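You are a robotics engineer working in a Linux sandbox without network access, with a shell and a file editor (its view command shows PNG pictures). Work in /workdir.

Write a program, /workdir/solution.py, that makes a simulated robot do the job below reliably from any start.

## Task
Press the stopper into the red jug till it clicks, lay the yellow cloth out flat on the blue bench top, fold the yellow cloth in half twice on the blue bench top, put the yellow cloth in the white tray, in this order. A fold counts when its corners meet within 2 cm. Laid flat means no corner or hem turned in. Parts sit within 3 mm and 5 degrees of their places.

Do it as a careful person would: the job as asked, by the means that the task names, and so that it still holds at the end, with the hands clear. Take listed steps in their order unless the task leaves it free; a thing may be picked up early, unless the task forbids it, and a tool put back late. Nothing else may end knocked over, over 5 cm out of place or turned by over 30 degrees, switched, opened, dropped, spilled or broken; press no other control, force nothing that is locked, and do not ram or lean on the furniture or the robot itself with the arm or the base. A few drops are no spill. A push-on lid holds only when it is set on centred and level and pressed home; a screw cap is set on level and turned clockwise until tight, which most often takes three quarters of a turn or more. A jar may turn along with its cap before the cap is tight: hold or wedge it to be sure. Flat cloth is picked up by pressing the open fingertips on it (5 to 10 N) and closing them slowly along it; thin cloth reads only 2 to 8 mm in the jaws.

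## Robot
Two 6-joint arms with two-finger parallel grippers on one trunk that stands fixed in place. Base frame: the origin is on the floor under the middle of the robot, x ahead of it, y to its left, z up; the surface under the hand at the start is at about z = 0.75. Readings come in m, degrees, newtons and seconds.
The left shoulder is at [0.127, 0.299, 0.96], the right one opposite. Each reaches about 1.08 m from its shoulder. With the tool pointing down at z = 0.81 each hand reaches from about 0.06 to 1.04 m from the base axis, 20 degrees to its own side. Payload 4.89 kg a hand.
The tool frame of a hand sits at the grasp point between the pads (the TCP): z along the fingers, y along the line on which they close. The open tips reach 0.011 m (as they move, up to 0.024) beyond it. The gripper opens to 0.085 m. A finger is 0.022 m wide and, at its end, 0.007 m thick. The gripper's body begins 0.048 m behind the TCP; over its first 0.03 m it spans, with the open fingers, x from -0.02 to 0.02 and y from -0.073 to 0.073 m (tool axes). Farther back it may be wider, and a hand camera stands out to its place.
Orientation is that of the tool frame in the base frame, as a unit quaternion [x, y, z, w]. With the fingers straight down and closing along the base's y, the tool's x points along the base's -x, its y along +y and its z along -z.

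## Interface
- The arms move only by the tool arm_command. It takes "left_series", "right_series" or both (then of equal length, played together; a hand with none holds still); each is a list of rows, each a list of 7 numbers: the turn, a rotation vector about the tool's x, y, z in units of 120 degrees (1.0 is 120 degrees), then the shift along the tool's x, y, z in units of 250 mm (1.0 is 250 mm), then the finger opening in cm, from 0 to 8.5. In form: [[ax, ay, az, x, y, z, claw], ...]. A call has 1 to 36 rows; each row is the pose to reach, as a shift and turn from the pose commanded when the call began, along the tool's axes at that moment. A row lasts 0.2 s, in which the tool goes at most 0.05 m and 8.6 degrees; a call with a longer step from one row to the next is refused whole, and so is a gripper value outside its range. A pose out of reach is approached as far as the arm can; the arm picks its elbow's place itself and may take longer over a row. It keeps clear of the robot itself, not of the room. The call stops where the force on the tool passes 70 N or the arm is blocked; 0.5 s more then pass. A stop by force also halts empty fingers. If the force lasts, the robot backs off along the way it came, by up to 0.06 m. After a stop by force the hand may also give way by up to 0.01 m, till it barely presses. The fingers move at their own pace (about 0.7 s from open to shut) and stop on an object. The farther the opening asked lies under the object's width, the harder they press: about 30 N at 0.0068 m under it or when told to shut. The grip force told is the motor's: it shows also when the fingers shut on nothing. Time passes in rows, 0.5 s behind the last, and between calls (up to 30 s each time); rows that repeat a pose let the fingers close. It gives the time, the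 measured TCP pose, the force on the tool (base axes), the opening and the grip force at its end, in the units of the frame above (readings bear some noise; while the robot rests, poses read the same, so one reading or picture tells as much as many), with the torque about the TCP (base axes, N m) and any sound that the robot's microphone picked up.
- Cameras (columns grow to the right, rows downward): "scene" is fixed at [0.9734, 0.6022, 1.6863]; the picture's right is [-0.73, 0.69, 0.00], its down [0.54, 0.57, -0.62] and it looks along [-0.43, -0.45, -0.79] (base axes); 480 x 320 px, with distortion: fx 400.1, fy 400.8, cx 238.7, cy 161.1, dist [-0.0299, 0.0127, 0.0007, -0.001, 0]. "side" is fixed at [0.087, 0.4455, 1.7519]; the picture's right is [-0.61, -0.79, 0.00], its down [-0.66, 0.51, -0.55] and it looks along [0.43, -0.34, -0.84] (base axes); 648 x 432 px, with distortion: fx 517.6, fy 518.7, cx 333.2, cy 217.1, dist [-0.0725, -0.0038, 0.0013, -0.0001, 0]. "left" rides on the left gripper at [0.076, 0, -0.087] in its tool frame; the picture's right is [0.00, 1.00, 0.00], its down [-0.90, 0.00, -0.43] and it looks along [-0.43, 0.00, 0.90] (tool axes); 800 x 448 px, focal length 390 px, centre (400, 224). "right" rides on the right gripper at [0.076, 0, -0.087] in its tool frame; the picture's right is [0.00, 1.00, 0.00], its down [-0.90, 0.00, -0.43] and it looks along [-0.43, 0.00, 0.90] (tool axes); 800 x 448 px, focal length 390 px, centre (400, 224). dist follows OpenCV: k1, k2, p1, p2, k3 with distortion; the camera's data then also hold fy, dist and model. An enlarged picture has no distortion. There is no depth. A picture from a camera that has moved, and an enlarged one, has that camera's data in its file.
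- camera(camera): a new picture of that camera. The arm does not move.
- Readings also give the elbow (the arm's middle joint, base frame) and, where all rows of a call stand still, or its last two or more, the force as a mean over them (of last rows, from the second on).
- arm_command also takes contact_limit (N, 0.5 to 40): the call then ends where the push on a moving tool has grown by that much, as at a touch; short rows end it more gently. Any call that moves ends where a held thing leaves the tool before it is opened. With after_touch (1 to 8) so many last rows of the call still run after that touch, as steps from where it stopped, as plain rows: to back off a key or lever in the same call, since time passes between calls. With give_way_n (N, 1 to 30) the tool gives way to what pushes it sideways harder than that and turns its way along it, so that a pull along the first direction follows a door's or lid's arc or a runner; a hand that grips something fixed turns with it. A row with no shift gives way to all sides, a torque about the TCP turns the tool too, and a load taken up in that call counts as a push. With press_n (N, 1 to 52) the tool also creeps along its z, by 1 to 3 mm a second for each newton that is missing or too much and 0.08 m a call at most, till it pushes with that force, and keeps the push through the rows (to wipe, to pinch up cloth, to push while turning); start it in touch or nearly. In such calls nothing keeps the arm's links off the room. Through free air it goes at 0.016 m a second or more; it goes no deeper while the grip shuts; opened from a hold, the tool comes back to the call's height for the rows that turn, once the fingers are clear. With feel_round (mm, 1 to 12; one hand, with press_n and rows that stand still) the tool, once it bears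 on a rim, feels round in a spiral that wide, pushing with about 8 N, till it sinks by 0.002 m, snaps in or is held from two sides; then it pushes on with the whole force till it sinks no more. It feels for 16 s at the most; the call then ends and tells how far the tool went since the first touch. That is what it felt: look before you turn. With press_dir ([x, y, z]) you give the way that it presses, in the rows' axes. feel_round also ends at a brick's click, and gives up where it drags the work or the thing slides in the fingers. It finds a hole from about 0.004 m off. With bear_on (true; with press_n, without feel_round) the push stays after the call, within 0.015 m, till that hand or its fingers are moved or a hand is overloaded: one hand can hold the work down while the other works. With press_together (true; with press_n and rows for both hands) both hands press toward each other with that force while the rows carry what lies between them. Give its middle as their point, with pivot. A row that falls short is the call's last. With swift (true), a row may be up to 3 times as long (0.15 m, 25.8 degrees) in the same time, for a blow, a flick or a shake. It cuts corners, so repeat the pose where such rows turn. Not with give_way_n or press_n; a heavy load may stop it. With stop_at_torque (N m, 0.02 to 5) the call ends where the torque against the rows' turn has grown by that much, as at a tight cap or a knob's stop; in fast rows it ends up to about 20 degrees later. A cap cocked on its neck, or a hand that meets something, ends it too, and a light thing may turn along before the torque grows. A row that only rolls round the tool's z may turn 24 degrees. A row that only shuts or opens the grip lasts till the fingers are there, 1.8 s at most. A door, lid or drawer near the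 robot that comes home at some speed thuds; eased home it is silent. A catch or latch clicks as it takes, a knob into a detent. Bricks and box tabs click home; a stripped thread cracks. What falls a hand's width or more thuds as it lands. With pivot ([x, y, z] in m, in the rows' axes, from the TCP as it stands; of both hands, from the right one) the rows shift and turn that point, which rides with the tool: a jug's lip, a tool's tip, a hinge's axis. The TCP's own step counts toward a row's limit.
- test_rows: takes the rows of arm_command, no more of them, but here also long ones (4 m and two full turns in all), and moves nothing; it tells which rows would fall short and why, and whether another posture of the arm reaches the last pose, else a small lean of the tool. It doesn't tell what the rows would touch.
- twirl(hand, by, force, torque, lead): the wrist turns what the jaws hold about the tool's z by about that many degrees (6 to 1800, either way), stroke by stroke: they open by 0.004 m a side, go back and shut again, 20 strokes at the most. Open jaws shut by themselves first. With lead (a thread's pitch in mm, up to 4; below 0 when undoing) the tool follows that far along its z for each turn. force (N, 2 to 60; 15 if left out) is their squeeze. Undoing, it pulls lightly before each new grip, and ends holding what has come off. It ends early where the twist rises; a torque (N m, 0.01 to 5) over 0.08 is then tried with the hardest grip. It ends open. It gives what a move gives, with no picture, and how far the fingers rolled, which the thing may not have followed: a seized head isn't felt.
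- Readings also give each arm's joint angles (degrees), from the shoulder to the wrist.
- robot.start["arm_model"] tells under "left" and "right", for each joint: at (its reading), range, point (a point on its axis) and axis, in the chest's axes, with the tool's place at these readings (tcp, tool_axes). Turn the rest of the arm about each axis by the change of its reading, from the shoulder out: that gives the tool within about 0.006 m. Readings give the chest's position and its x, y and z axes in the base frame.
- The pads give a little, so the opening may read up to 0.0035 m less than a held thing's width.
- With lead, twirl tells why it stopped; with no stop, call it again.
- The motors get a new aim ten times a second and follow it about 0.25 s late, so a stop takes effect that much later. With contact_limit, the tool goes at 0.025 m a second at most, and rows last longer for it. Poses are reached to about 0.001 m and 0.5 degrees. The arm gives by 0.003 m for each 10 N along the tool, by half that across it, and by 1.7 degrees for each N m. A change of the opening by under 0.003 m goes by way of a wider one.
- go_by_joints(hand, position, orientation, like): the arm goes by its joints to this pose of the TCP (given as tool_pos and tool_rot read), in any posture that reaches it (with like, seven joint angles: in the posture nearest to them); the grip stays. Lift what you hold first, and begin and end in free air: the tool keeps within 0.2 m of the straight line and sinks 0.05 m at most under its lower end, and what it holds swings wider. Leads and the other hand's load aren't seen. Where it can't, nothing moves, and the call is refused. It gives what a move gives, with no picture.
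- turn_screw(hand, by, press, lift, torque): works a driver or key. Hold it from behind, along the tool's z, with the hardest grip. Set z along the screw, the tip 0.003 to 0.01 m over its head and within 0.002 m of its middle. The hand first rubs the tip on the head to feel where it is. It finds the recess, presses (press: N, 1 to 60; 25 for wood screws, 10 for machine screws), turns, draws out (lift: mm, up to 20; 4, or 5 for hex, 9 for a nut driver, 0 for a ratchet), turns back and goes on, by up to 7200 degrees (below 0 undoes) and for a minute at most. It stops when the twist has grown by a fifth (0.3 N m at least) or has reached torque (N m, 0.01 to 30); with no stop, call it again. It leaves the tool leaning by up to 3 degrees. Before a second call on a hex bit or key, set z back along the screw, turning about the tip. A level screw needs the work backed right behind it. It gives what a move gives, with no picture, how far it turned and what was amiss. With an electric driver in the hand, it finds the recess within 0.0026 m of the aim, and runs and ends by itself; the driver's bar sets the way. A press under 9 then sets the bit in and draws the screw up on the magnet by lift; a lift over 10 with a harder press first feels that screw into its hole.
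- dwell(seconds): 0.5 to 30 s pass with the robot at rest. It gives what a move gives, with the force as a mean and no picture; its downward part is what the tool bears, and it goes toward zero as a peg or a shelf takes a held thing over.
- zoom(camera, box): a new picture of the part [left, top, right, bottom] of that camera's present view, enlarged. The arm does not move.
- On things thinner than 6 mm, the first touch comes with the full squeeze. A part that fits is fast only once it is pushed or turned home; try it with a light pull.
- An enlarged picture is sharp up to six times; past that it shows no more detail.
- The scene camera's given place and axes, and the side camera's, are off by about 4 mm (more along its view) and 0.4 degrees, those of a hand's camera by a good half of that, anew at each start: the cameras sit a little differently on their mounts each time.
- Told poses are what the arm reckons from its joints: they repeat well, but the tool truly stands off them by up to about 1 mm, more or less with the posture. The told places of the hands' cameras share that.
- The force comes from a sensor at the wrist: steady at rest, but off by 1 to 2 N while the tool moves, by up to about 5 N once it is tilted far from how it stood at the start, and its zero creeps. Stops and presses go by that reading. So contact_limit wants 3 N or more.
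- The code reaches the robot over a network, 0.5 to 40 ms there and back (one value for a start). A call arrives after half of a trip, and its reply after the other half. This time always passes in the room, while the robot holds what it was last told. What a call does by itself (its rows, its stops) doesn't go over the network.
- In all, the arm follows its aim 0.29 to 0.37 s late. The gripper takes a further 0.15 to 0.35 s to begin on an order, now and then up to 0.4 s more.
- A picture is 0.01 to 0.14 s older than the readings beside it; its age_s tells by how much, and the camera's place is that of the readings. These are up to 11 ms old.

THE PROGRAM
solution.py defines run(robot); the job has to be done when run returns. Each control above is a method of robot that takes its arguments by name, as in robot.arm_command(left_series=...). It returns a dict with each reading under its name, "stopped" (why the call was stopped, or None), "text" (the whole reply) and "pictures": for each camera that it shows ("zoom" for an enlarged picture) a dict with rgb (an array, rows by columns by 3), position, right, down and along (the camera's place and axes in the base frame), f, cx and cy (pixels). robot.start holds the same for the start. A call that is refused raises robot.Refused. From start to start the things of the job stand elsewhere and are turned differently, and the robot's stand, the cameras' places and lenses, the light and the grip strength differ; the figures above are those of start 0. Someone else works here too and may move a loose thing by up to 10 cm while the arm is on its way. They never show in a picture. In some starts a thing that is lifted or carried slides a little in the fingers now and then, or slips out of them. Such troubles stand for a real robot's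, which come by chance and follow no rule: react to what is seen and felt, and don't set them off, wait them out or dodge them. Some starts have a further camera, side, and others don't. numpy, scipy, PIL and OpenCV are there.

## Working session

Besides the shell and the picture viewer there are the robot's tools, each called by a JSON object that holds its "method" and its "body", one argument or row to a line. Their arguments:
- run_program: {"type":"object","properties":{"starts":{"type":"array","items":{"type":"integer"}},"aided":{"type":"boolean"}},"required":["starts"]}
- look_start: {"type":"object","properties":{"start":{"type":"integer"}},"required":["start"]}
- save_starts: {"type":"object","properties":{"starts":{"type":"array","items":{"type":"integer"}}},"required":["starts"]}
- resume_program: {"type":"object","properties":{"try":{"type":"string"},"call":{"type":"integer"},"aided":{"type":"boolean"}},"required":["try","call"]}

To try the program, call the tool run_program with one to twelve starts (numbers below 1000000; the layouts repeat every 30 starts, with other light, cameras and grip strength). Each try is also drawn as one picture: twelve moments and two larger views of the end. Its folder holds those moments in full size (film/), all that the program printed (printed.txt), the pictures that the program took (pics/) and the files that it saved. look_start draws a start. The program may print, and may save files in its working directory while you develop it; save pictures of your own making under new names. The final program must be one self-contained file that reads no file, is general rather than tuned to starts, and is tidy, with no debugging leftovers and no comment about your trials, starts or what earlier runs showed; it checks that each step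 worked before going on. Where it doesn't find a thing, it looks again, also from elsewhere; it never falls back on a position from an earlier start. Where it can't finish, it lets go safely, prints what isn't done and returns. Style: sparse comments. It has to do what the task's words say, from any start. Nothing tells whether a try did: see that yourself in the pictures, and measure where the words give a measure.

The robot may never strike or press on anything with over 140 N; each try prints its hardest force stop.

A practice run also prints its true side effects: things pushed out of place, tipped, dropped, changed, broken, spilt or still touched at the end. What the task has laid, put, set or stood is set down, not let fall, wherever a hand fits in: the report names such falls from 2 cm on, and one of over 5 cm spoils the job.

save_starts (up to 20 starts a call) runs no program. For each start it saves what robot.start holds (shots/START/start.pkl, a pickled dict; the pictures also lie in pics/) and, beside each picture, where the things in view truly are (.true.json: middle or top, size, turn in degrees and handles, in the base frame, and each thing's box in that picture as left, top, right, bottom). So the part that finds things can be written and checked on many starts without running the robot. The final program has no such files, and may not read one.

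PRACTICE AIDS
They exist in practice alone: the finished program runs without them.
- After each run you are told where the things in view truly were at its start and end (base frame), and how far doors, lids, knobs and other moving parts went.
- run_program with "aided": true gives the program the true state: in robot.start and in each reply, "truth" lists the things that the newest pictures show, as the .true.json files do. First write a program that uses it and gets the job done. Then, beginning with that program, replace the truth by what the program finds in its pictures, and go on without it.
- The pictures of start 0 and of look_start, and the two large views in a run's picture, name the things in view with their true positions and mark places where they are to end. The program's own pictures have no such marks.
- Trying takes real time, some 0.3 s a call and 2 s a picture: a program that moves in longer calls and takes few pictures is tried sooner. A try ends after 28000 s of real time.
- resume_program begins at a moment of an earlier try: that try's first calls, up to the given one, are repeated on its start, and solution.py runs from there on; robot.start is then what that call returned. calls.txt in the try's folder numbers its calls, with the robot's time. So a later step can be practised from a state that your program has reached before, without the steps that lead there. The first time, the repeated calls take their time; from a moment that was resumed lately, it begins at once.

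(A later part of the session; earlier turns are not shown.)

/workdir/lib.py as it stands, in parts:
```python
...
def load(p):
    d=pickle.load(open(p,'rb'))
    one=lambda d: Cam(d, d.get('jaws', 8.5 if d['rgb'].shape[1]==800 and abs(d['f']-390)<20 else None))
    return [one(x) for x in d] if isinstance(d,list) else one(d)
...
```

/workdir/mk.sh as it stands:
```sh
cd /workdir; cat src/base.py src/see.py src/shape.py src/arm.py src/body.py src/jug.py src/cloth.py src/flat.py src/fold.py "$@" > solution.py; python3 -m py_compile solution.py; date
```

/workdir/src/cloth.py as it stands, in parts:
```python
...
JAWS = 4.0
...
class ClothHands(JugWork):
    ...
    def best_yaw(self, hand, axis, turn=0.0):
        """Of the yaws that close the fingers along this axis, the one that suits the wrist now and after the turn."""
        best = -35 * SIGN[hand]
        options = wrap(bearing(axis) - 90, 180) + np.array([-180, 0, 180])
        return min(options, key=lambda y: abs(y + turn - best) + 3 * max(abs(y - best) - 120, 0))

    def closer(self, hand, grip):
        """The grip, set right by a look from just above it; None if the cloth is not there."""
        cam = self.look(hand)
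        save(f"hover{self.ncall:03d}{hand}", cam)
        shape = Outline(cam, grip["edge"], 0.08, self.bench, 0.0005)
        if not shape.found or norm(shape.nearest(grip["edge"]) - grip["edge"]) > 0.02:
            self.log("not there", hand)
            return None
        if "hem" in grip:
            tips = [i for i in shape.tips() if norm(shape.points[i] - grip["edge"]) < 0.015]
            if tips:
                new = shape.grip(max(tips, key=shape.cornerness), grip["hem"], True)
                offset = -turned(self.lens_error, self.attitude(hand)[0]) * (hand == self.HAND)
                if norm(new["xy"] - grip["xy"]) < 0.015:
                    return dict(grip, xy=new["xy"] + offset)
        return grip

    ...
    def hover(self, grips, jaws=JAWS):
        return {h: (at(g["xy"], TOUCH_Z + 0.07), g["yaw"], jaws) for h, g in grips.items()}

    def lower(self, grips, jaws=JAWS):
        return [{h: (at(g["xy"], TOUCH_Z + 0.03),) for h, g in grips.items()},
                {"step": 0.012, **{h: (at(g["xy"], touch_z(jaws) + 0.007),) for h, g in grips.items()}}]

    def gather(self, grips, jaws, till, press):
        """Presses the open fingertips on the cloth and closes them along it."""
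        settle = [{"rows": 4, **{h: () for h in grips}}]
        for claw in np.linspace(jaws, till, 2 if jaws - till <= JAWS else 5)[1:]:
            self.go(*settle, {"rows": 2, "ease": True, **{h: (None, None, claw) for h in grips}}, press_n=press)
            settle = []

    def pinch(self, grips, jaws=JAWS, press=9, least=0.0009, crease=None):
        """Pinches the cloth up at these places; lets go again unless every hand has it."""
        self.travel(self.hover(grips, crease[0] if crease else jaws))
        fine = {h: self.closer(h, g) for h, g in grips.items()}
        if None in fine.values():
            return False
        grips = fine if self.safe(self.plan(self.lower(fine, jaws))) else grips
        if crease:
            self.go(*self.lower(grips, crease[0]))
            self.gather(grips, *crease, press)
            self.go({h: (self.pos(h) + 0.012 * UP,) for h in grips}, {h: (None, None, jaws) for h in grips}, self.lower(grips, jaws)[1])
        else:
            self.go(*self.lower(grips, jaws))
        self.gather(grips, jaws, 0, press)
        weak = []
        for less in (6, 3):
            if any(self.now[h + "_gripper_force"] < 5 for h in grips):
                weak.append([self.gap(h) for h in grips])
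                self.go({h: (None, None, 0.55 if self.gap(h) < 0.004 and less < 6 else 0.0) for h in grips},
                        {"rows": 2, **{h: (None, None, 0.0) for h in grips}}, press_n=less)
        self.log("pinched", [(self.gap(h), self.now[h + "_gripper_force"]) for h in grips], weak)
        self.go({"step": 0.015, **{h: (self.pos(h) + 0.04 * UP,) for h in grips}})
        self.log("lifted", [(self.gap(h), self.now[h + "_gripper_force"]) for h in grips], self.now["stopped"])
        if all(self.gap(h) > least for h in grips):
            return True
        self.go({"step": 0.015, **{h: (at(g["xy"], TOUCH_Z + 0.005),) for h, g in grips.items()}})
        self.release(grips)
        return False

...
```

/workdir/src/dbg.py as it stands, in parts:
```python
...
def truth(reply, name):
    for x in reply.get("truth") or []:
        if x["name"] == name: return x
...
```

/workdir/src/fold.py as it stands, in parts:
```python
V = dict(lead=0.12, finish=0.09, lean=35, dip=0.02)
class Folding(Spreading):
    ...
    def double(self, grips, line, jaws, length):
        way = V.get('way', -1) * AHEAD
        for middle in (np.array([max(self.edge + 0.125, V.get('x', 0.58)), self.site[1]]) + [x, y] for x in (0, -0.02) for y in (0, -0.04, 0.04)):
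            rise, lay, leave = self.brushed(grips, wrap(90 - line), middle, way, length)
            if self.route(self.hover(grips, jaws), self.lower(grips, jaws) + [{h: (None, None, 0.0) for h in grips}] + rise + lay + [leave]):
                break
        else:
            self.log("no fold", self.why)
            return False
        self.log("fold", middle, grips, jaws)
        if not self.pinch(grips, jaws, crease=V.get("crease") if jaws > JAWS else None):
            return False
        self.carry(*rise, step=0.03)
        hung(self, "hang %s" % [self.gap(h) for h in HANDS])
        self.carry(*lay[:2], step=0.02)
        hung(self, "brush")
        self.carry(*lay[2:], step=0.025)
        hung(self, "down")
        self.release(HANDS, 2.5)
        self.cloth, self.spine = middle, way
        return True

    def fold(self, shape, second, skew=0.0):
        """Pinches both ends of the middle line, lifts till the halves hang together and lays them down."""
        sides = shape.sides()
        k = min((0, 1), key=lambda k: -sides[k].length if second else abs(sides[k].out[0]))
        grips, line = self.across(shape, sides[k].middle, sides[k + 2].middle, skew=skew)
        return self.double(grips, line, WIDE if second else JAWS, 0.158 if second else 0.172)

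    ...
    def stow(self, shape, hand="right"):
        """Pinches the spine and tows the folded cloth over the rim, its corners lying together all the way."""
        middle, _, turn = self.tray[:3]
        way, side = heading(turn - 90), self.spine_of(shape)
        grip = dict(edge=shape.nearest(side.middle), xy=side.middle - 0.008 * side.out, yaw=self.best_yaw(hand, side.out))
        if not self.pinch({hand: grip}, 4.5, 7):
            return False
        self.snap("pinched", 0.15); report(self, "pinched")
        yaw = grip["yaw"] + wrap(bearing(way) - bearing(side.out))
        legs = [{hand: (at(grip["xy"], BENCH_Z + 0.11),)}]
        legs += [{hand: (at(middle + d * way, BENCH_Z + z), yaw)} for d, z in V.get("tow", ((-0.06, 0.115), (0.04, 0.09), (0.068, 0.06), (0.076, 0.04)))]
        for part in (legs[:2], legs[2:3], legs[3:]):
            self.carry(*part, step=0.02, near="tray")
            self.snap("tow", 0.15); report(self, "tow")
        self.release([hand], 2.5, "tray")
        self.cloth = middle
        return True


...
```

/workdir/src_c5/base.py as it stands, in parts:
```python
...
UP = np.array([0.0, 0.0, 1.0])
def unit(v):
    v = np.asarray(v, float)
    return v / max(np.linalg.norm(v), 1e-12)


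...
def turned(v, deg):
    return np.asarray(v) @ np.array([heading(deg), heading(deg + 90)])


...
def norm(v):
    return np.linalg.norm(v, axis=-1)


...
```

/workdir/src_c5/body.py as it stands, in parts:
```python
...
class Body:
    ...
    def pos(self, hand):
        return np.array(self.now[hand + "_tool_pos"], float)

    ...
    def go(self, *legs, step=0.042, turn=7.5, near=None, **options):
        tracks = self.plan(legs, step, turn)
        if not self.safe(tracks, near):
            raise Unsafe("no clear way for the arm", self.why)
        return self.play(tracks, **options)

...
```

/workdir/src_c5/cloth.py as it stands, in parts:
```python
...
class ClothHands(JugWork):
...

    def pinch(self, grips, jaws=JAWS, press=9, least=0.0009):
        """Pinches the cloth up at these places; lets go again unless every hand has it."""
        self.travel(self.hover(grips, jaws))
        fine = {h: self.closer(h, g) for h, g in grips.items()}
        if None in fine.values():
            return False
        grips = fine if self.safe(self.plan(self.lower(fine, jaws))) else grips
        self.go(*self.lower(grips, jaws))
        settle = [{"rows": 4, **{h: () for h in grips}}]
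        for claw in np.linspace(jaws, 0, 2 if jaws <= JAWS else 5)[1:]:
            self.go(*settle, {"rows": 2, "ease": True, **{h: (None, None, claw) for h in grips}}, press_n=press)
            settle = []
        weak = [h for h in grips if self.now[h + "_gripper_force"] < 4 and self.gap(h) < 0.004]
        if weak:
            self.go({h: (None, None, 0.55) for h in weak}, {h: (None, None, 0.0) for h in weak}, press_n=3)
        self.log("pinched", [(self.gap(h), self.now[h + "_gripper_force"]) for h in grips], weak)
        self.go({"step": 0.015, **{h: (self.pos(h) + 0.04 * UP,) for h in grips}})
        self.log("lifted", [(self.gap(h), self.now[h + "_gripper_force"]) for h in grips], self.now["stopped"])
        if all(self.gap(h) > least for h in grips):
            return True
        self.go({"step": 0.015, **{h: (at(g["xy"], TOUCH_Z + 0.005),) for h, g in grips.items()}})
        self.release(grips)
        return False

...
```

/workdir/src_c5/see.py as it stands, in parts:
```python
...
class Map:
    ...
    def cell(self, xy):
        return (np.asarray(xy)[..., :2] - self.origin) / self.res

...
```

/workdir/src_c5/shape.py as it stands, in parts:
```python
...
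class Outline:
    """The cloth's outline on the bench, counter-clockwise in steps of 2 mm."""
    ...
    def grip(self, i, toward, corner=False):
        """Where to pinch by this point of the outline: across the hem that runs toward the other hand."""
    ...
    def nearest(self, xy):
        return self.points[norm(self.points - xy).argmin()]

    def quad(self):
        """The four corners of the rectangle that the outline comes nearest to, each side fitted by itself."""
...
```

```bash
cd /workdir && cat src/dbg.py src/e2.py src/e4.py src/e6.py rep.sh show.sh zm.py lib.py fake.py t20.py
```

```text
import time as _time, pickle as _pickle, json as _json
_T0 = _time.time()
def truth(reply, name):
    for x in reply.get("truth") or []:
        if x["name"] == name: return x
def save(name, cams):
    one = lambda cam: dict(rgb=cam.rgb, position=cam.pos, right=cam.R[0], down=cam.R[1], along=cam.R[2], f=cam.K[0,0], fy=cam.K[1,1], cx=cam.K[0,2], cy=cam.K[1,2], dist=cam.dist, jaws=cam.jaws)
    _pickle.dump([one(c) for c in cams] if isinstance(cams, list) else one(cams), open(name + ".pkl", "wb"))
np.set_printoptions(precision=4, suppress=True, linewidth=200)
def _log(self, *a):
    with open("log.txt", "a") as f:
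        print(f"[{self.now['time']:.1f} {_time.time()-_T0:.0f}s c{self.ncall}]", *a, file=f)
Body.log = _log
Body.ncall = 0
_call = Body.call
def _call2(self, name, **args):
    r = _call(self, name, **args)
    self.ncall += 1
    extra = [l for l in r["text"].split("\n") if not l.startswith(("left_", "right_", "chest", "time", "left joints", "right joints"))]
    with open("log.txt", "a") as f:
        if name in ("camera", "zoom"):
            print(f"      c{self.ncall} {name} {args}", file=f)
        else:
            hs = [h for h in HANDS if h + "_series" in args]
            print(f"      c{self.ncall} t{r['time']:.1f}", {k: v for k, v in args.items() if "series" not in k}, *[f"{h[0]}:{len(args[h+'_series'])} p{self.pos(h)} a{angles(self.rot(h)).round(0)} f{self.force(h)} g{self.gap(h)} {r[h+'_gripper_force']}" for h in hs], [e[:170] for e in extra] or "", file=f)
    if r.get("truth"):
        with open("truth.jsonl", "a") as f: print(_json.dumps(dict(call=self.ncall, name=name, truth=r["truth"])), file=f)
    return r
Body.call = _call2
def guarded(f):
    def run(robot):
        import traceback
        try: f(robot)
        except Exception:
            open("log.txt", "a").write(traceback.format_exc()); print("EXC")
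    return run
def resumed(robot, layout):
    st = _pickle.load(open(f"/workdir/shots/{layout}/start.pkl", "rb"))
    class R:
        start = st
        Refused = robot.Refused
        def __getattr__(self, k): return getattr(robot, k)
    b = Job(R())
    b.now = robot.start
    b.claw = {h: min(round(b.gap(h) * 100, 1), 8.5) if b.gap(h) > 0.01 else 0.0 for h in HANDS}
    return b

def corners(b):
    t = truth(b.now, "yellow cloth")
    return np.array(t["own_corners"]) if t else np.zeros((4, 3))
def _snap(b, name, half=0.2):
    p = (b.pos("left") + b.pos("right")) / 2 - 0.07 * UP if norm(b.pos("left") - b.pos("right")) < 0.4 else min((b.pos(h) for h in HANDS), key=lambda p: p[2]) - 0.05 * UP
    cam = Cam(b.robot.start["pictures"]["scene"]); u, v = cam.project(p); r = cam.K[0, 0] * half / norm(p - cam.pos)
    box = [max(u - r, 0), max(v - r * .8, 0), min(u + r, cam.w), min(v + r * .8, cam.h)]
    if box[2] - box[0] > 20 and box[3] - box[1] > 20: save(f"zoom{b.ncall:03d}{name}", b.zoom("scene", box))
    b.log(name, "spread", spread_mm(b), corners(b).ravel(), [b.pos(h) for h in HANDS], [b.gap(h) for h in HANDS])
Body.snap = _snap
def setup(robot, layout, jug):
    b = resumed(robot, layout)
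    T = {}
    import glob
    for f in glob.glob(f'/workdir/shots/{layout}/pics/*.true.json'):
        for t in _json.load(open(f))['things']: T[t['name']] = t
    c = np.array(T['blue bench top']['top'][:2]); b.bench = np.array([c - [.345, .605], c + [.345, .605]])
    b.tray = (c + [-.13, -.32], np.array([.115, .115]), 0.0, True); b.jug = np.array(jug); b.stoppered = True
    b.choose_site(); b.cloth = b.site
    return b

def spread_mm(b):
    C = corners(b); return round(1000 * norm(C[:, None] - C[None]).max())

def report(b, name, way=None):
    C = corners(b); way = b.spine if way is None else way
    D = C[:, :2] - C[:, :2].mean(0)
    b.log("REP", name, "spread", spread_mm(b), " ".join(f"({-d @ way * 1000:+.0f},{d @ turned(way, 90) * 1000:+.0f},z{(c[2] - .75) * 1000:.0f})" for d, c in zip(D, C)))

def hung(b, name):
    b.look("scene"); C = corners(b); L, R = b.pos("left"), b.pos("right"); u = unit((L - R)[:2]); m = (L + R) / 2
    b.log("REP", name, " ".join(f"({(c - m)[:2] @ turned(u, -90) * 1000:+.0f},{(c - m)[:2] @ u * 1000:+.0f},z{(c[2] - m[2]) * 1000:.0f})" for c in C), f"w{norm(L - R) * 1000:.0f}", b.force("left").round(1))

import os
@guarded
def run(robot):
    b = ClothWork(robot)
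    n = int(os.getcwd().split("start")[-1].split("/")[0]) if "start" in os.getcwd() else int(robot.start["left_tool_pos"][0] * 1e4)
    V.update(along=(0.014, 0.04)[n % 2], tent=n % 3 > 0)
    b.log("VAR", V["along"], "T" if V["tent"] else "D")
    b.overview()
    heap = max((Outline(c, b.bench.mean(0), (0.4, 0.65), b.bench, 0.002) for c in b.views), key=lambda s: s.area)
    st = b.search(b.stopper_in_view, "stopper")
    b.locate_jug()
    b.take_stopper(st)
    if b.set_stopper(): b.push_stopper()
    if b.handle is None: b.locate_jug()
    b.park_jug()
    b.choose_site()
    b.log(b.bench, b.tray, b.site)
    shape = b.open_out(b.view(heap.middle), 10)
    b.fold(shape, False)
    shape = b.view(b.site)
    b.fold(shape, True, (0.016, 0.016), 9, 5.5)
    shape = b.view(b.site)

V.update(shift=0.008, shift_r=0.004, lead=0.06, finish=0.105, jaws=8.5, way=1, lean=35, x=0.6)
@guarded
def run(robot):
    b = setup(robot, 9, (0.396, 0.518))
    b.cloth = np.array([0.6, 0.035])
    shape = Outline([Cam(p, 8.5) for p in _pickle.load(open("/workdir/runs/036_start9/view028.pkl", "rb"))], b.cloth, 0.3, b.bench)
    sides = shape.sides(); k = min((0, 1), key=lambda k: -sides[k].length)
    grips, line = b.across(shape, sides[k].middle, sides[k + 2].middle)
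    grips["left"]["xy"] += heading(line + 90) * V.get("shift", 0) - heading(line) * V.get("more", 0)
    grips["right"]["xy"] += heading(line + 90) * V.get("shift_r", 0)
    b.double(grips, line, V.get("jaws", 8.5), 0.158)
    shape = b.see_cloth(); report(b, f"fold2")
    V.update(finish=0.14)
    b.refold(shape); shape = b.see_cloth(); report(b, "refold")

@guarded
def run(robot):
    b = setup(robot, 9, (0.396, 0.518))
    b.cloth = np.array([0.61, 0.04]); b.spine = AHEAD
    shape = Outline([Cam(p, 8.5) for p in _pickle.load(open("/workdir/runs/055_start9/view019.pkl", "rb"))], b.cloth, 0.3, b.bench)
    b.travel({"left": b.aside("left")})
    b.log(b.spin(shape, heading(-90), b.tray[0] + [0, 0.25]))
    shape = b.view(b.cloth, "right"); report(b, "spun")
    b.stow(shape)
    shape = b.view(b.cloth, "right"); report(b, "stowed")
cd /workdir; for d in runs/$1*; do grep -hE '^\[[^]]*\] REP' $d/log.txt | sed "s/^\[[^]]*\] REP/${d#runs/}/"; grep -A14 Traceback $d/log.txt | tail -3 | cut -c1-200; done
# sh show.sh 029_start9 : log lines + zooms + last view
cd /workdir; grep '^\[' runs/$1/log.txt | sed 's/np.float64//g; s/array//g; s/  */ /g' | cut -c1-200 | tail -${2:-9}; grep -A12 Traceback runs/$1/log.txt | tail -4
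python3 - $1 <<'P'
from lib import *
d='runs/'+sys.argv[1]; fs=sorted(glob.glob(d+'/zoom*.pkl'))[-7:]; ims=[load(f).rgb for f in fs]; L=[os.path.basename(f)[4:-4] for f in fs]
c=load(sorted(glob.glob(d+'/view*.pkl'))[-1]); B=np.array([[0,-1],[1.3,1.]]); sh=Outline(c,(0.6,0),(0.4,0.65),B,0.004)
ims.append(Map(c,sh.middle,(0.13,0.17),0.001,0.755).rgb.clip(0,255).astype(np.uint8)); L.append('end')
mont(ims,4,w=360,labels=L)
P
from lib import *
d='runs/'+sys.argv[1]; fs=sorted(glob.glob(d+'/zoom*.pkl')); mont([load(f).rgb for f in fs],int(sys.argv[2]),w=int(sys.argv[3]),labels=[os.path.basename(f)[4:-4] for f in fs])
import pickle, cv2, numpy as np, glob, json, os, sys
exec(open('/workdir/src/base.py').read()); exec(open('/workdir/src/arm.py').read())
exec(open("/workdir/src/see.py").read()); exec(open("/workdir/src/shape.py").read())
def load(p):
    d=pickle.load(open(p,'rb'))
    one=lambda d: Cam(d, d.get('jaws', 8.5 if d['rgb'].shape[1]==800 and abs(d['f']-390)<20 else None))
    return [one(x) for x in d] if isinstance(d,list) else one(d)
np.set_printoptions(precision=3,suppress=True,linewidth=200)
def start(s): return pickle.load(open(f'/workdir/shots/{s}/start.pkl','rb'))
def things(s):
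    T={}
    for f in glob.glob(f'/workdir/shots/{s}/pics/*.true.json'):
        for t in json.load(open(f))['things']: T[t['name']]=t
    return T
def tri(cs,ps):
    A=np.zeros((3,3));b=np.zeros(3)
    for c,p in zip(cs,ps):
        r=c.rays(np.array(p,float)); M=np.eye(3)-np.outer(r,r); A+=M;b+=M@c.pos
    return np.linalg.solve(A,b)
def mont(ims, cols, out='/workdir/v/a.jpg', w=None, labels=None):
    ims=[i if i.ndim==3 else np.dstack([i]*3) for i in ims]
    if w: ims=[cv2.resize(i,(w,int(i.shape[0]*w/i.shape[1])),interpolation=cv2.INTER_AREA if i.shape[1]>w else cv2.INTER_CUBIC) for i in ims]
    H=max(i.shape[0] for i in ims); W=max(i.shape[1] for i in ims)
    rows=(len(ims)+cols-1)//cols
    M=np.zeros((rows*H,cols*W,3),np.uint8)
    for k,i in enumerate(ims):
        i=np.ascontiguousarray(i).copy()
        if labels: cv2.putText(i,str(labels[k]),(4,16),0,0.5,(255,255,255),1,cv2.LINE_AA)
        M[k//cols*H:k//cols*H+i.shape[0],k%cols*W:k%cols*W+i.shape[1]]=i
    cv2.imwrite(out,M[:,:,::-1],[cv2.IMWRITE_JPEG_QUALITY,90])
# kinematic stand-in for the robot with a flat renderer: checks motion code offline
import lib
from lib import *
class Fake:
    class Refused(Exception): pass
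    def __init__(s, n):
        s.start=start(n); s.st={k:v for k,v in s.start.items() if k not in('pictures','arm_model')}; s.arms={h:Arm(s.start,h) for h in HANDS}; s.q={h:s.arms[h].at.copy() for h in HANDS}
        s.T=things(n); s.st['stopped']=None; s.st['left_gripper_force']=s.st['right_gripper_force']=20; s.st['text']=''
        b=np.array(s.T['blue bench top']['top'][:2]); s.bench=np.array([b-[.345,.605],b+[.345,.605]]); s.tray=b+[-.13,-.32]
        s.cloth=np.array(s.T['yellow cloth']['corners'])[:,:2]
    def camera(s, camera):
        h=camera if camera in HANDS else 'left'
        R=Rotation.from_quat(s.st[h+'_tool_rot']); p=np.array(s.st[h+'_tool_pos'])
        pic=dict(position=p+R.apply([.076,0,-.087]),right=R.apply([0,1,0]),down=R.apply(unit([-.9,0,-.43])),along=R.apply(unit([-.43,0,.9])),f=390,cx=400,cy=224,rgb=np.full((448,800,3),60,np.uint8))
        cam=Cam(pic); px=np.dstack(np.meshgrid(np.arange(800),np.arange(448))).astype(float)
        xy=cam.on_plane(px,0.75)[...,:2]; im=pic['rgb']
        im[inside(xy,s.bench)]=(35,65,130)
        im[inside(cam.on_plane(px,0.782)[...,:2],np.array([s.tray-.115,s.tray+.115]))]=200
        m=np.zeros((2000,2000),np.uint8); cv2.fillPoly(m,[np.int32((s.cloth+[0,1])[:,::-1]*1000)],1)
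        c=np.clip(((xy+[0,1])*1000).astype(int),0,1999); im[m[c[...,0],c[...,1]]>0]=(170,140,15)
        return dict(s.st,pictures={camera:pic})
    def arm_command(s, **a):
        for h in HANDS:
            rows=a.get(h+'_series')
            if not rows: continue
            assert len(rows)<=36
            p0=np.array(s.st[h+'_tool_pos']); r0=Rotation.from_quat(s.st[h+'_tool_rot']); pp,rr=p0,r0
            if a.get('contact_limit'): rows=rows[:max(1,len(rows)//2)]
            for row in rows:
                p=p0+r0.apply(np.array(row[3:6])*0.25); r=r0*Rotation.from_rotvec(np.array(row[:3])*120,degrees=True)
                k=3 if a.get('swift') else 1
                assert norm(p-pp)<=0.05*k and np.degrees((rr.inv()*r).magnitude())<=8.6*k,(norm(p-pp),np.degrees((rr.inv()*r).magnitude()))
                pp,rr=p,r; q=s.arms[h].solve(p,r,s.q[h]); assert q is not None; s.q[h]=q
            s.st[h+'_tool_pos']=p.tolist(); s.st[h+'_tool_rot']=r.as_quat().tolist(); s.st[h+'_finger_gap']=max(row[6]/100,0.002)
            j=np.zeros(7); j[s.arms[h].keep]=np.degrees(s.q[h]); s.st[h+'_joint angles']=j.tolist()
        s.st['time']+=0.2*len(a.get('left_series') or a.get('right_series'))+0.5
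        return dict(s.st,pictures={})
def program():
    G={}
    for f in 'base see shape arm body jug cloth flat fold'.split(): exec(compile(open(f'/workdir/src/{f}.py').read(),f+'.py','exec'),G)
    G['save']=lambda *a:None; G['Body'].log=lambda *a:None; G['Body'].ncall=0; G['Body'].snap=lambda *a:None
    return G
from fake import *
import traceback
G=program(); G['hung']=lambda *a:None
sq=np.array([[-1,-1],[1,-1],[1,1],[-1,1]])*0.1675
for n in eval(sys.argv[1]):
    r=Fake(n); b=G['Job'](r); b.bench=r.bench; b.tray=(r.tray,np.array([.115,.115]),0.,True); b.jug=np.array([b.bench[0, 0] + 0.065, b.bench[1, 1] - 0.07]); b.choose_site()
    def put(c,a,sc=1): r.cloth=c+turned(sq*sc,a); b.cloth=c; return b.see_cloth()
    o=[]
    def t(name,f):
        try: v=f(); o.append(f"{name}:{'Y' if v else str(b.why).replace('array','').replace(' ','')[:70]}")
        except Exception as e: o.append(f"{name}:EXC{str(e).replace('np.float64','')[:200]} {[f.name+str(f.lineno) for f in traceback.extract_tb(e.__traceback__)][2:]}")
    for a in (2,35): t('f1',lambda:b.fold(put(b.site,a),False))
    c=b.cloth
    for s in (1,-1):
        t('turn',lambda:b.turn_strip(put(c,90,[1,.49]),s))
        t('f2',lambda:b.fold(put(b.cloth,90+72*s,[1,.49]),True))
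    t('re',lambda:b.refold(put(c,0,.49)))
    t('stow',lambda:b.stow(put(c,0,.49)))
    print(n,b.site,*o)
```

```bash
cd /workdir && cp -r src src_c7 && python3 - <<'P'
import re
s=open('src/cloth.py').read()
s=s.replace('''        if "hem" in grip:
            tips = [i for i in shape.tips() if''','''        if "out" in grip:
            near = shape.points[norm(shape.points - grip["edge"]) < 0.028] - grip["edge"]
            self.log("spine off", np.median(near @ grip["out"]))
            return dict(grip, xy=grip["xy"] + np.median(near @ grip["out"]) * grip["out"])
        if "hem" in grip:
            tips = [i for i in shape.tips() if''')
s=s.replace('''least=0.0009, crease=None):''','''least=0.0009):''').replace('self.hover(grips, crease[0] if crease else jaws)','self.hover(grips, jaws)')
s=s.replace('''        if crease:
            self.go(*self.lower(grips, crease[0]))
            self.gather(grips, *crease, press)
            self.go({h: (self.pos(h) + 0.012 * UP,) for h in grips}, {h: (None, None, jaws) for h in grips}, self.lower(grips, jaws)[1])
        else:
            self.go(*self.lower(grips, jaws))
        self.gather(grips, jaws, 0, press)
''','''        self.go(*self.lower(grips, jaws))
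        self.gather(grips, jaws, press)
''')
s=s.replace('def gather(self, grips, jaws, till, press):','def gather(self, grips, jaws, press):').replace('np.linspace(jaws, till, 2 if jaws - till <= JAWS else 5)[1:]','np.linspace(jaws, 0, 2 if jaws <= JAWS else 5)[1:]')
open('src/cloth.py','w').write(s)
s=open('src/fold.py').read()
s=s.replace(', crease=V.get("crease") if jaws > JAWS else None','')
s=s.replace('''        grip = dict(edge=shape.nearest(side.middle), xy=side.middle - 0.008 * side.out, yaw=self.best_yaw(hand, side.out))''','''        grip = dict(edge=side.middle, out=side.out, xy=side.middle + V.get("outside", 0.005) * side.out, yaw=self.best_yaw(hand, side.out))''')
open('src/fold.py','w').write(s)
P
sh mk.sh src/dbg.py src/e6.py
cat > t22.py <<'P'
from lib import *
B=np.array([[0,-1],[1.3,1.]])
for d in sorted(glob.glob('runs/0[1-4]*')):
    if not os.path.exists(d+'/truth.jsonl'): continue
    T={}
    for l in open(d+'/truth.jsonl'):
        r=json.loads(l)
        for t in r['truth']:
            if t['name']=='yellow cloth' and 'own_corners' in t: T[r['call']]=np.array(t['own_corners'])
    for f in sorted(glob.glob(d+'/view*.pkl')):
        try: n=int(os.path.basename(f)[4:7])
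        except: continue
        if n not in T: continue
        C=T[n][:,:2]; L=norm(C-np.roll(C,1,0))
        if L.min()<0.312 or min(norm(C[0]-C[2]),norm(C[1]-C[3]))<0.43: continue
        sh=Outline(load(f),C.mean(0),0.3,B)
        if not sh.whole: continue
        q=sh.quad(); k=norm(q-C[0]).argmin(); q=np.roll(q,-k,0)
        m=sh.map; hue=(m.rgb[...,0]-m.rgb[...,1])/(m.rgb[...,0]+8)
        o=[]
        for a,b in zip(q,np.roll(q,-1,0)):
            inn=turned(unit(b-a),90); t=np.linspace(.05,.95,40)[:,None]
            pr=[np.median(ndimage.map_coordinates(hue,m.cell(a+(b-a)*t+inn*e).T,order=1)) for e in (0.003,0.005,0.007,0.02,0.03)]
            o.append(max(pr[:3])-np.mean(pr[3:]))
        print(d[5:],n,'true diag %.0f'%(1000*(norm(C[0]-C[2])-norm(C[1]-C[3]))),'seen %.0f'%(1000*(norm(q[0]-q[2])-norm(q[1]-q[3]))),np.round(o,2),'bias',(1000*(q.mean(0)-C.mean(0))).round(1))
P
timeout 500 python3 t22.py
```

```text
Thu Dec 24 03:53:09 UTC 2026
014_start18 73 true diag 6 seen -0 [ 0.12 -0.    0.    0.12] bias [-1.7 -2.1]
014_start18 101 true diag 1 seen 3 [ 0.12 -0.    0.    0.12] bias [-1.8 -0.8]
014_start18 129 true diag 9 seen 16 [ 0.11 -0.02  0.    0.11] bias [-9.6 -0.6]
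014_start26 73 true diag 6 seen 27 [ 0.11 -0.    0.   -0.01] bias [12.4  0.5]
014_start28 57 true diag -1 seen 21 [-0.02  0.    0.    0.1 ] bias [-5.7 -1.5]
014_start28 72 true diag 1 seen 9 [ 0.09  0.   -0.    0.1 ] bias [13.8 -2.5]
014_start28 89 true diag 1 seen 7 [ 0.  -0.   0.   0.1] bias [-7.9 -0.9]
014_start28 103 true diag -5 seen 7 [ 0.09 -0.   -0.01  0.1 ] bias [15.7 -1.7]
014_start28 133 true diag -5 seen 1 [ 0.08  0.   -0.01  0.11] bias [14.  -0.2]
015_start18 64 true diag 11 seen -5 [ 0.11 -0.    0.    0.12] bias [-1.5 -5.6]
015_start18 72 true diag 8 seen -5 [ 0.12 -0.    0.    0.13] bias [-2.1 -4.8]
015_start18 85 true diag 6 seen -11 [ 0.12 -0.    0.    0.14] bias [-0.5 -4.4]
015_start18 131 true diag 8 seen -1 [ 0.12 -0.    0.    0.13] bias [-0.4 -2.6]
015_start18 169 true diag 9 seen 1 [ 0.11 -0.    0.    0.12] bias [-2.5 -3.6]
015_start24 143 true diag 34 seen 5 [ 0.12 -0.   -0.    0.11] bias [0.1 1.5]
015_start25 127 true diag 4 seen 2 [0.13 0.   0.   0.11] bias [0.9 3.3]
015_start5 85 true diag -3 seen -2 [ 0.13 -0.   -0.    0.12] bias [1.5 1.3]
015_start8 119 true diag 24 seen 31 [ 0.    0.   -0.   -0.05] bias [-9.2 -1.5]
015_start8 127 true diag 15 seen 10 [ 0.09  0.   -0.    0.11] bias [-2.3 -4.8]
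018_start11 117 true diag 2 seen -0 [ 0.1  -0.   -0.    0.08] bias [ 2.  -3.1]
025_start9 34 true diag 11 seen 10 [ 0.1  -0.    0.    0.13] bias [0.2 0.2]
027_start9 24 true diag 14 seen 12 [ 0.08  0.   -0.    0.11] bias [-0.3 -0.9]
028_start9 20 true diag 14 seen 12 [ 0.07  0.   -0.    0.11] bias [-1.  -0.5]
032_start9 4 true diag 14 seen 11 [ 0.1   0.   -0.    0.12] bias [-1.  -0.3]
032_start9 6 true diag 14 seen 11 [ 0.08  0.   -0.    0.11] bias [-1.1 -0.3]
033_start9 4 true diag 14 seen 12 [0.1  0.   0.   0.12] bias [-1.  -0.4]
033_start9 6 true diag 14 seen 11 [ 0.08  0.   -0.    0.11] bias [-0.9 -0.5]
034_start9 4 true diag 14 seen 12 [ 0.1   0.   -0.    0.12] bias [-1.2 -0.4]
034_start9 6 true diag 14 seen 11 [0.08 0.   0.   0.11] bias [-0.9 -0.5]
034_start9 8 true diag 14 seen 11 [ 0.08  0.   -0.    0.11] bias [-0.9 -0.3]
035_start9 4 true diag 14 seen 12 [ 0.1   0.   -0.    0.12] bias [-1.1 -0.4]
035_start9 6 true diag 14 seen 11 [ 0.08  0.   -0.    0.11] bias [-1.3 -0.4]
036_start9 4 true diag 14 seen 12 [ 0.1   0.   -0.    0.12] bias [-1.  -0.4]
036_start9 6 true diag 14 seen 11 [ 0.08  0.   -0.    0.11] bias [-0.9 -0.5]
046_start9 4 true diag 14 seen 12 [ 0.1   0.   -0.    0.12] bias [-1.  -0.4]
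046_start9 6 true diag 14 seen 11 [ 0.08  0.   -0.    0.11] bias [-1.1 -0.6]
```

{"method": "resume_program", "body": {
  "try": "055_start9",
  "call": 192,
  "aided": true
}}

```text
start 9: the program ran to its end; ended at 402 s after 10 calls; force stops 0; side effects: none; picture: runs/059_start9/film.png
truly, at the start (base frame, m): small red jug middle [0.456, 0.155, 0.842], turned -58.0 degrees; small black stopper middle [0.515, 0.283, 0.77], turned 6.0 degrees; yellow cloth middle [0.713, 0.253, 0.769], its own corners [[0.621, 0.269, 0.775], [0.671, 0.15, 0.77], [0.719, 0.153, 0.751], [0.721, 0.376, 0.751]], 27% lying open; blue bench top top [0.675, -0.02, 0.75], turned -90.0 degrees; tray top [0.545, -0.34, 0.754], turned -90.0 degrees; white tray middle [0.545, -0.34, 0.766], turned -90.0 degrees
truly, at the end (base frame, m): small red jug middle [0.39, 0.528, 0.842], turned -58.0 degrees; small black stopper middle [0.396, 0.518, 0.931], turned 4.0 degrees; yellow cloth middle [0.549, -0.083, 0.754], its own corners [[0.625, -0.008, 0.751], [0.616, -0.001, 0.751], [0.623, 0.002, 0.751], [0.628, -0.01, 0.759]], 26% lying open; blue bench top top [0.675, -0.02, 0.75], turned -90.0 degrees; tray top [0.545, -0.34, 0.754], turned -90.0 degrees; white tray middle [0.545, -0.34, 0.766], turned -90.0 degrees
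EXC
```

```bash
cd /workdir && sh rep.sh 059; grep -h "spine off\|pinched\|lifted" runs/059*/log.txt | cut -c1-200
```

```text
059_start9 spun spread 17 (-4,+2,z1) (+3,-7,z1) (+6,-0,z1) (-6,+5,z9)
    ~~~~~~~^^^^^^^^^^^^^^^^^^^^^^^^^^
  File "solution.py", line 568, in go
    raise Unsafe("no clear way for the arm", self.why)
[402.4 30s c10] spine off 0.0005041445334202203
```

```bash
cd /workdir && tail -32 runs/059*/log.txt | cut -c1-420
```

```text
      c1 t380.3 {} l:14 p[0.4598 0.5002 1.0601] a[-0. -0. -0.] f[ 0.7 -0.2 -1.1] g0.0848 0.1 
      c2 t386.5 {} r:27 p[0.6203 0.0333 0.8133] a[177.   0.  -0.] f[0.  0.  0.3] g0.0853 0.0 
      c3 t387.9 {} r:4 p[0.6187 0.0346 0.7685] a[177.   0.  -0.] f[-0.2 -0.3  0. ] g0.0853 0.1 
      c4 t389.4 {'press_n': 4} r:4 p[0.6188 0.0345 0.7627] a[177.   0.  -0.] f[-0.3 -0.2  2. ] g0.0853 0.2 
      c5 t393.9 {'press_n': 4} r:19 p[ 0.5453 -0.0895  0.7625] a[90. -0.  0.] f[0.3 1.1 3.4] g0.0853 0.5 
[393.9 22s c5] rubbed None
      c6 t395.1 {} r:3 p[ 0.545  -0.0897  0.8114] a[90.  0.  0.] f[-0.3 -0.2 -0.1] g0.0853 0.1 
[395.1 24s c6] True
      c7 t399.2 {} l:17 p[0.4598 0.4999 1.0601] a[ 0. -0.  0.] f[ 0.6  0.4 -1.3] g0.0848 0.0 r:17 p[ 0.4162 -0.1095  1.2003] a[ 0. -0. -0.] f[-0.2 -0.1  0.4] g0.0853 0.0 
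      c8 camera {'camera': 'right'}
[399.2 28s c8] view 0.2598797059478725 (True, array([ 0.5461, -0.0811]))
[399.2 28s c8] REP spun spread 17 (-4,+2,z1) (+3,-7,z1) (+6,-0,z1) (-6,+5,z9)
      c9 t402.4 {} r:11 p[ 0.5482 -0.1708  0.8453] a[0. 0. 0.] f[-0.1 -0.1  0.6] g0.0452 0.0 
      c10 camera {'camera': 'right'}
[402.4 30s c10] spine off 0.0005041445334202203
Traceback (most recent call last):
  File "solution.py", line 1388, in run
    try: f(robot)
         ~^^^^^^^
  File "solution.py", line 1444, in run
    b.stow(shape)
    ~~~~~~^^^^^^^
  File "solution.py", line 1340, in stow
    if not self.pinch({hand: grip}, 4.5, 7):
           ~~~~~~~~~~^^^^^^^^^^^^^^^^^^^^^^
  File "solution.py", line 938, in pinch
    self.go(*self.lower(grips, jaws))
    ~~~~~~~^^^^^^^^^^^^^^^^^^^^^^^^^^
  File "solution.py", line 568, in go
    raise Unsafe("no clear way for the arm", self.why)
<run_path>.Unsafe: ('no clear way for the arm', ('gap', np.float64(0.002353099429231457), [np.float64(0.002353099429231457)], ((array([ 0.5476, -0.171 ,  0.7789]), array([0.1146, 0.1146, 0.0001]), 4.5),)))
```

```bash
cd /workdir && sed -i 's/\[0, 0.25\]/[0, 0.265]/' src/e6.py && sh mk.sh src/dbg.py src/e6.py
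```

```text
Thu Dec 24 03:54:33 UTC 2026
```

{"method": "resume_program", "body": {
  "try": "055_start9",
  "call": 192,
  "aided": true
}}

```text
start 9: the program ran to its end; ended at 425 s after 27 calls; force stops 0; side effects: none; picture: runs/060_start9/film.png
truly, at the start (base frame, m): small red jug middle [0.456, 0.155, 0.842], turned -58.0 degrees; small black stopper middle [0.515, 0.283, 0.77], turned 6.0 degrees; yellow cloth middle [0.713, 0.253, 0.769], its own corners [[0.621, 0.269, 0.775], [0.671, 0.15, 0.77], [0.719, 0.153, 0.751], [0.721, 0.376, 0.751]], 27% lying open; blue bench top top [0.675, -0.02, 0.75], turned -90.0 degrees; tray top [0.545, -0.34, 0.754], turned -90.0 degrees; white tray middle [0.545, -0.34, 0.766], turned -90.0 degrees
truly, at the end (base frame, m): small red jug middle [0.39, 0.528, 0.842], turned -58.0 degrees; small black stopper middle [0.396, 0.518, 0.931], turned 4.0 degrees; yellow cloth middle [0.545, -0.341, 0.758], its own corners [[0.621, -0.265, 0.755], [0.613, -0.258, 0.755], [0.618, -0.255, 0.755], [0.621, -0.267, 0.766]], 26% lying open; blue bench top top [0.675, -0.02, 0.75], turned -90.0 degrees; tray top [0.545, -0.34, 0.754], turned -90.0 degrees
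```

```bash
cd /workdir && sh rep.sh 060; grep -h "spine off\|pinched \[\|lifted" runs/060*/log.txt | cut -c1-200; sh show.sh 060_start9 0
```

```text
060_start9 spun spread 16 (-4,+1,z1) (+3,-7,z1) (+7,+0,z1) (-5,+5,z9)
060_start9 pinched spread 16 (-3,+2,z1) (+4,-6,z1) (+6,-0,z1) (-6,+5,z8)
060_start9 tow spread 14 (-4,+1,z1) (+3,-7,z1) (+6,+0,z1) (-5,+4,z3)
060_start9 tow spread 16 (-4,+3,z5) (+3,-5,z5) (+6,-1,z5) (-6,+2,z15)
060_start9 tow spread 17 (-3,+3,z5) (+3,-5,z5) (+7,-0,z5) (-6,+3,z15)
060_start9 stowed spread 17 (-4,+3,z5) (+3,-5,z5) (+6,-0,z5) (-6,+3,z16)
[402.3 31s c10] spine off 0.0005070282042295944
[411.3 57s c15] pinched [(0.0015, 36.8)] []
[412.6 61s c16] lifted [(0.0015, 36.7)] None
```

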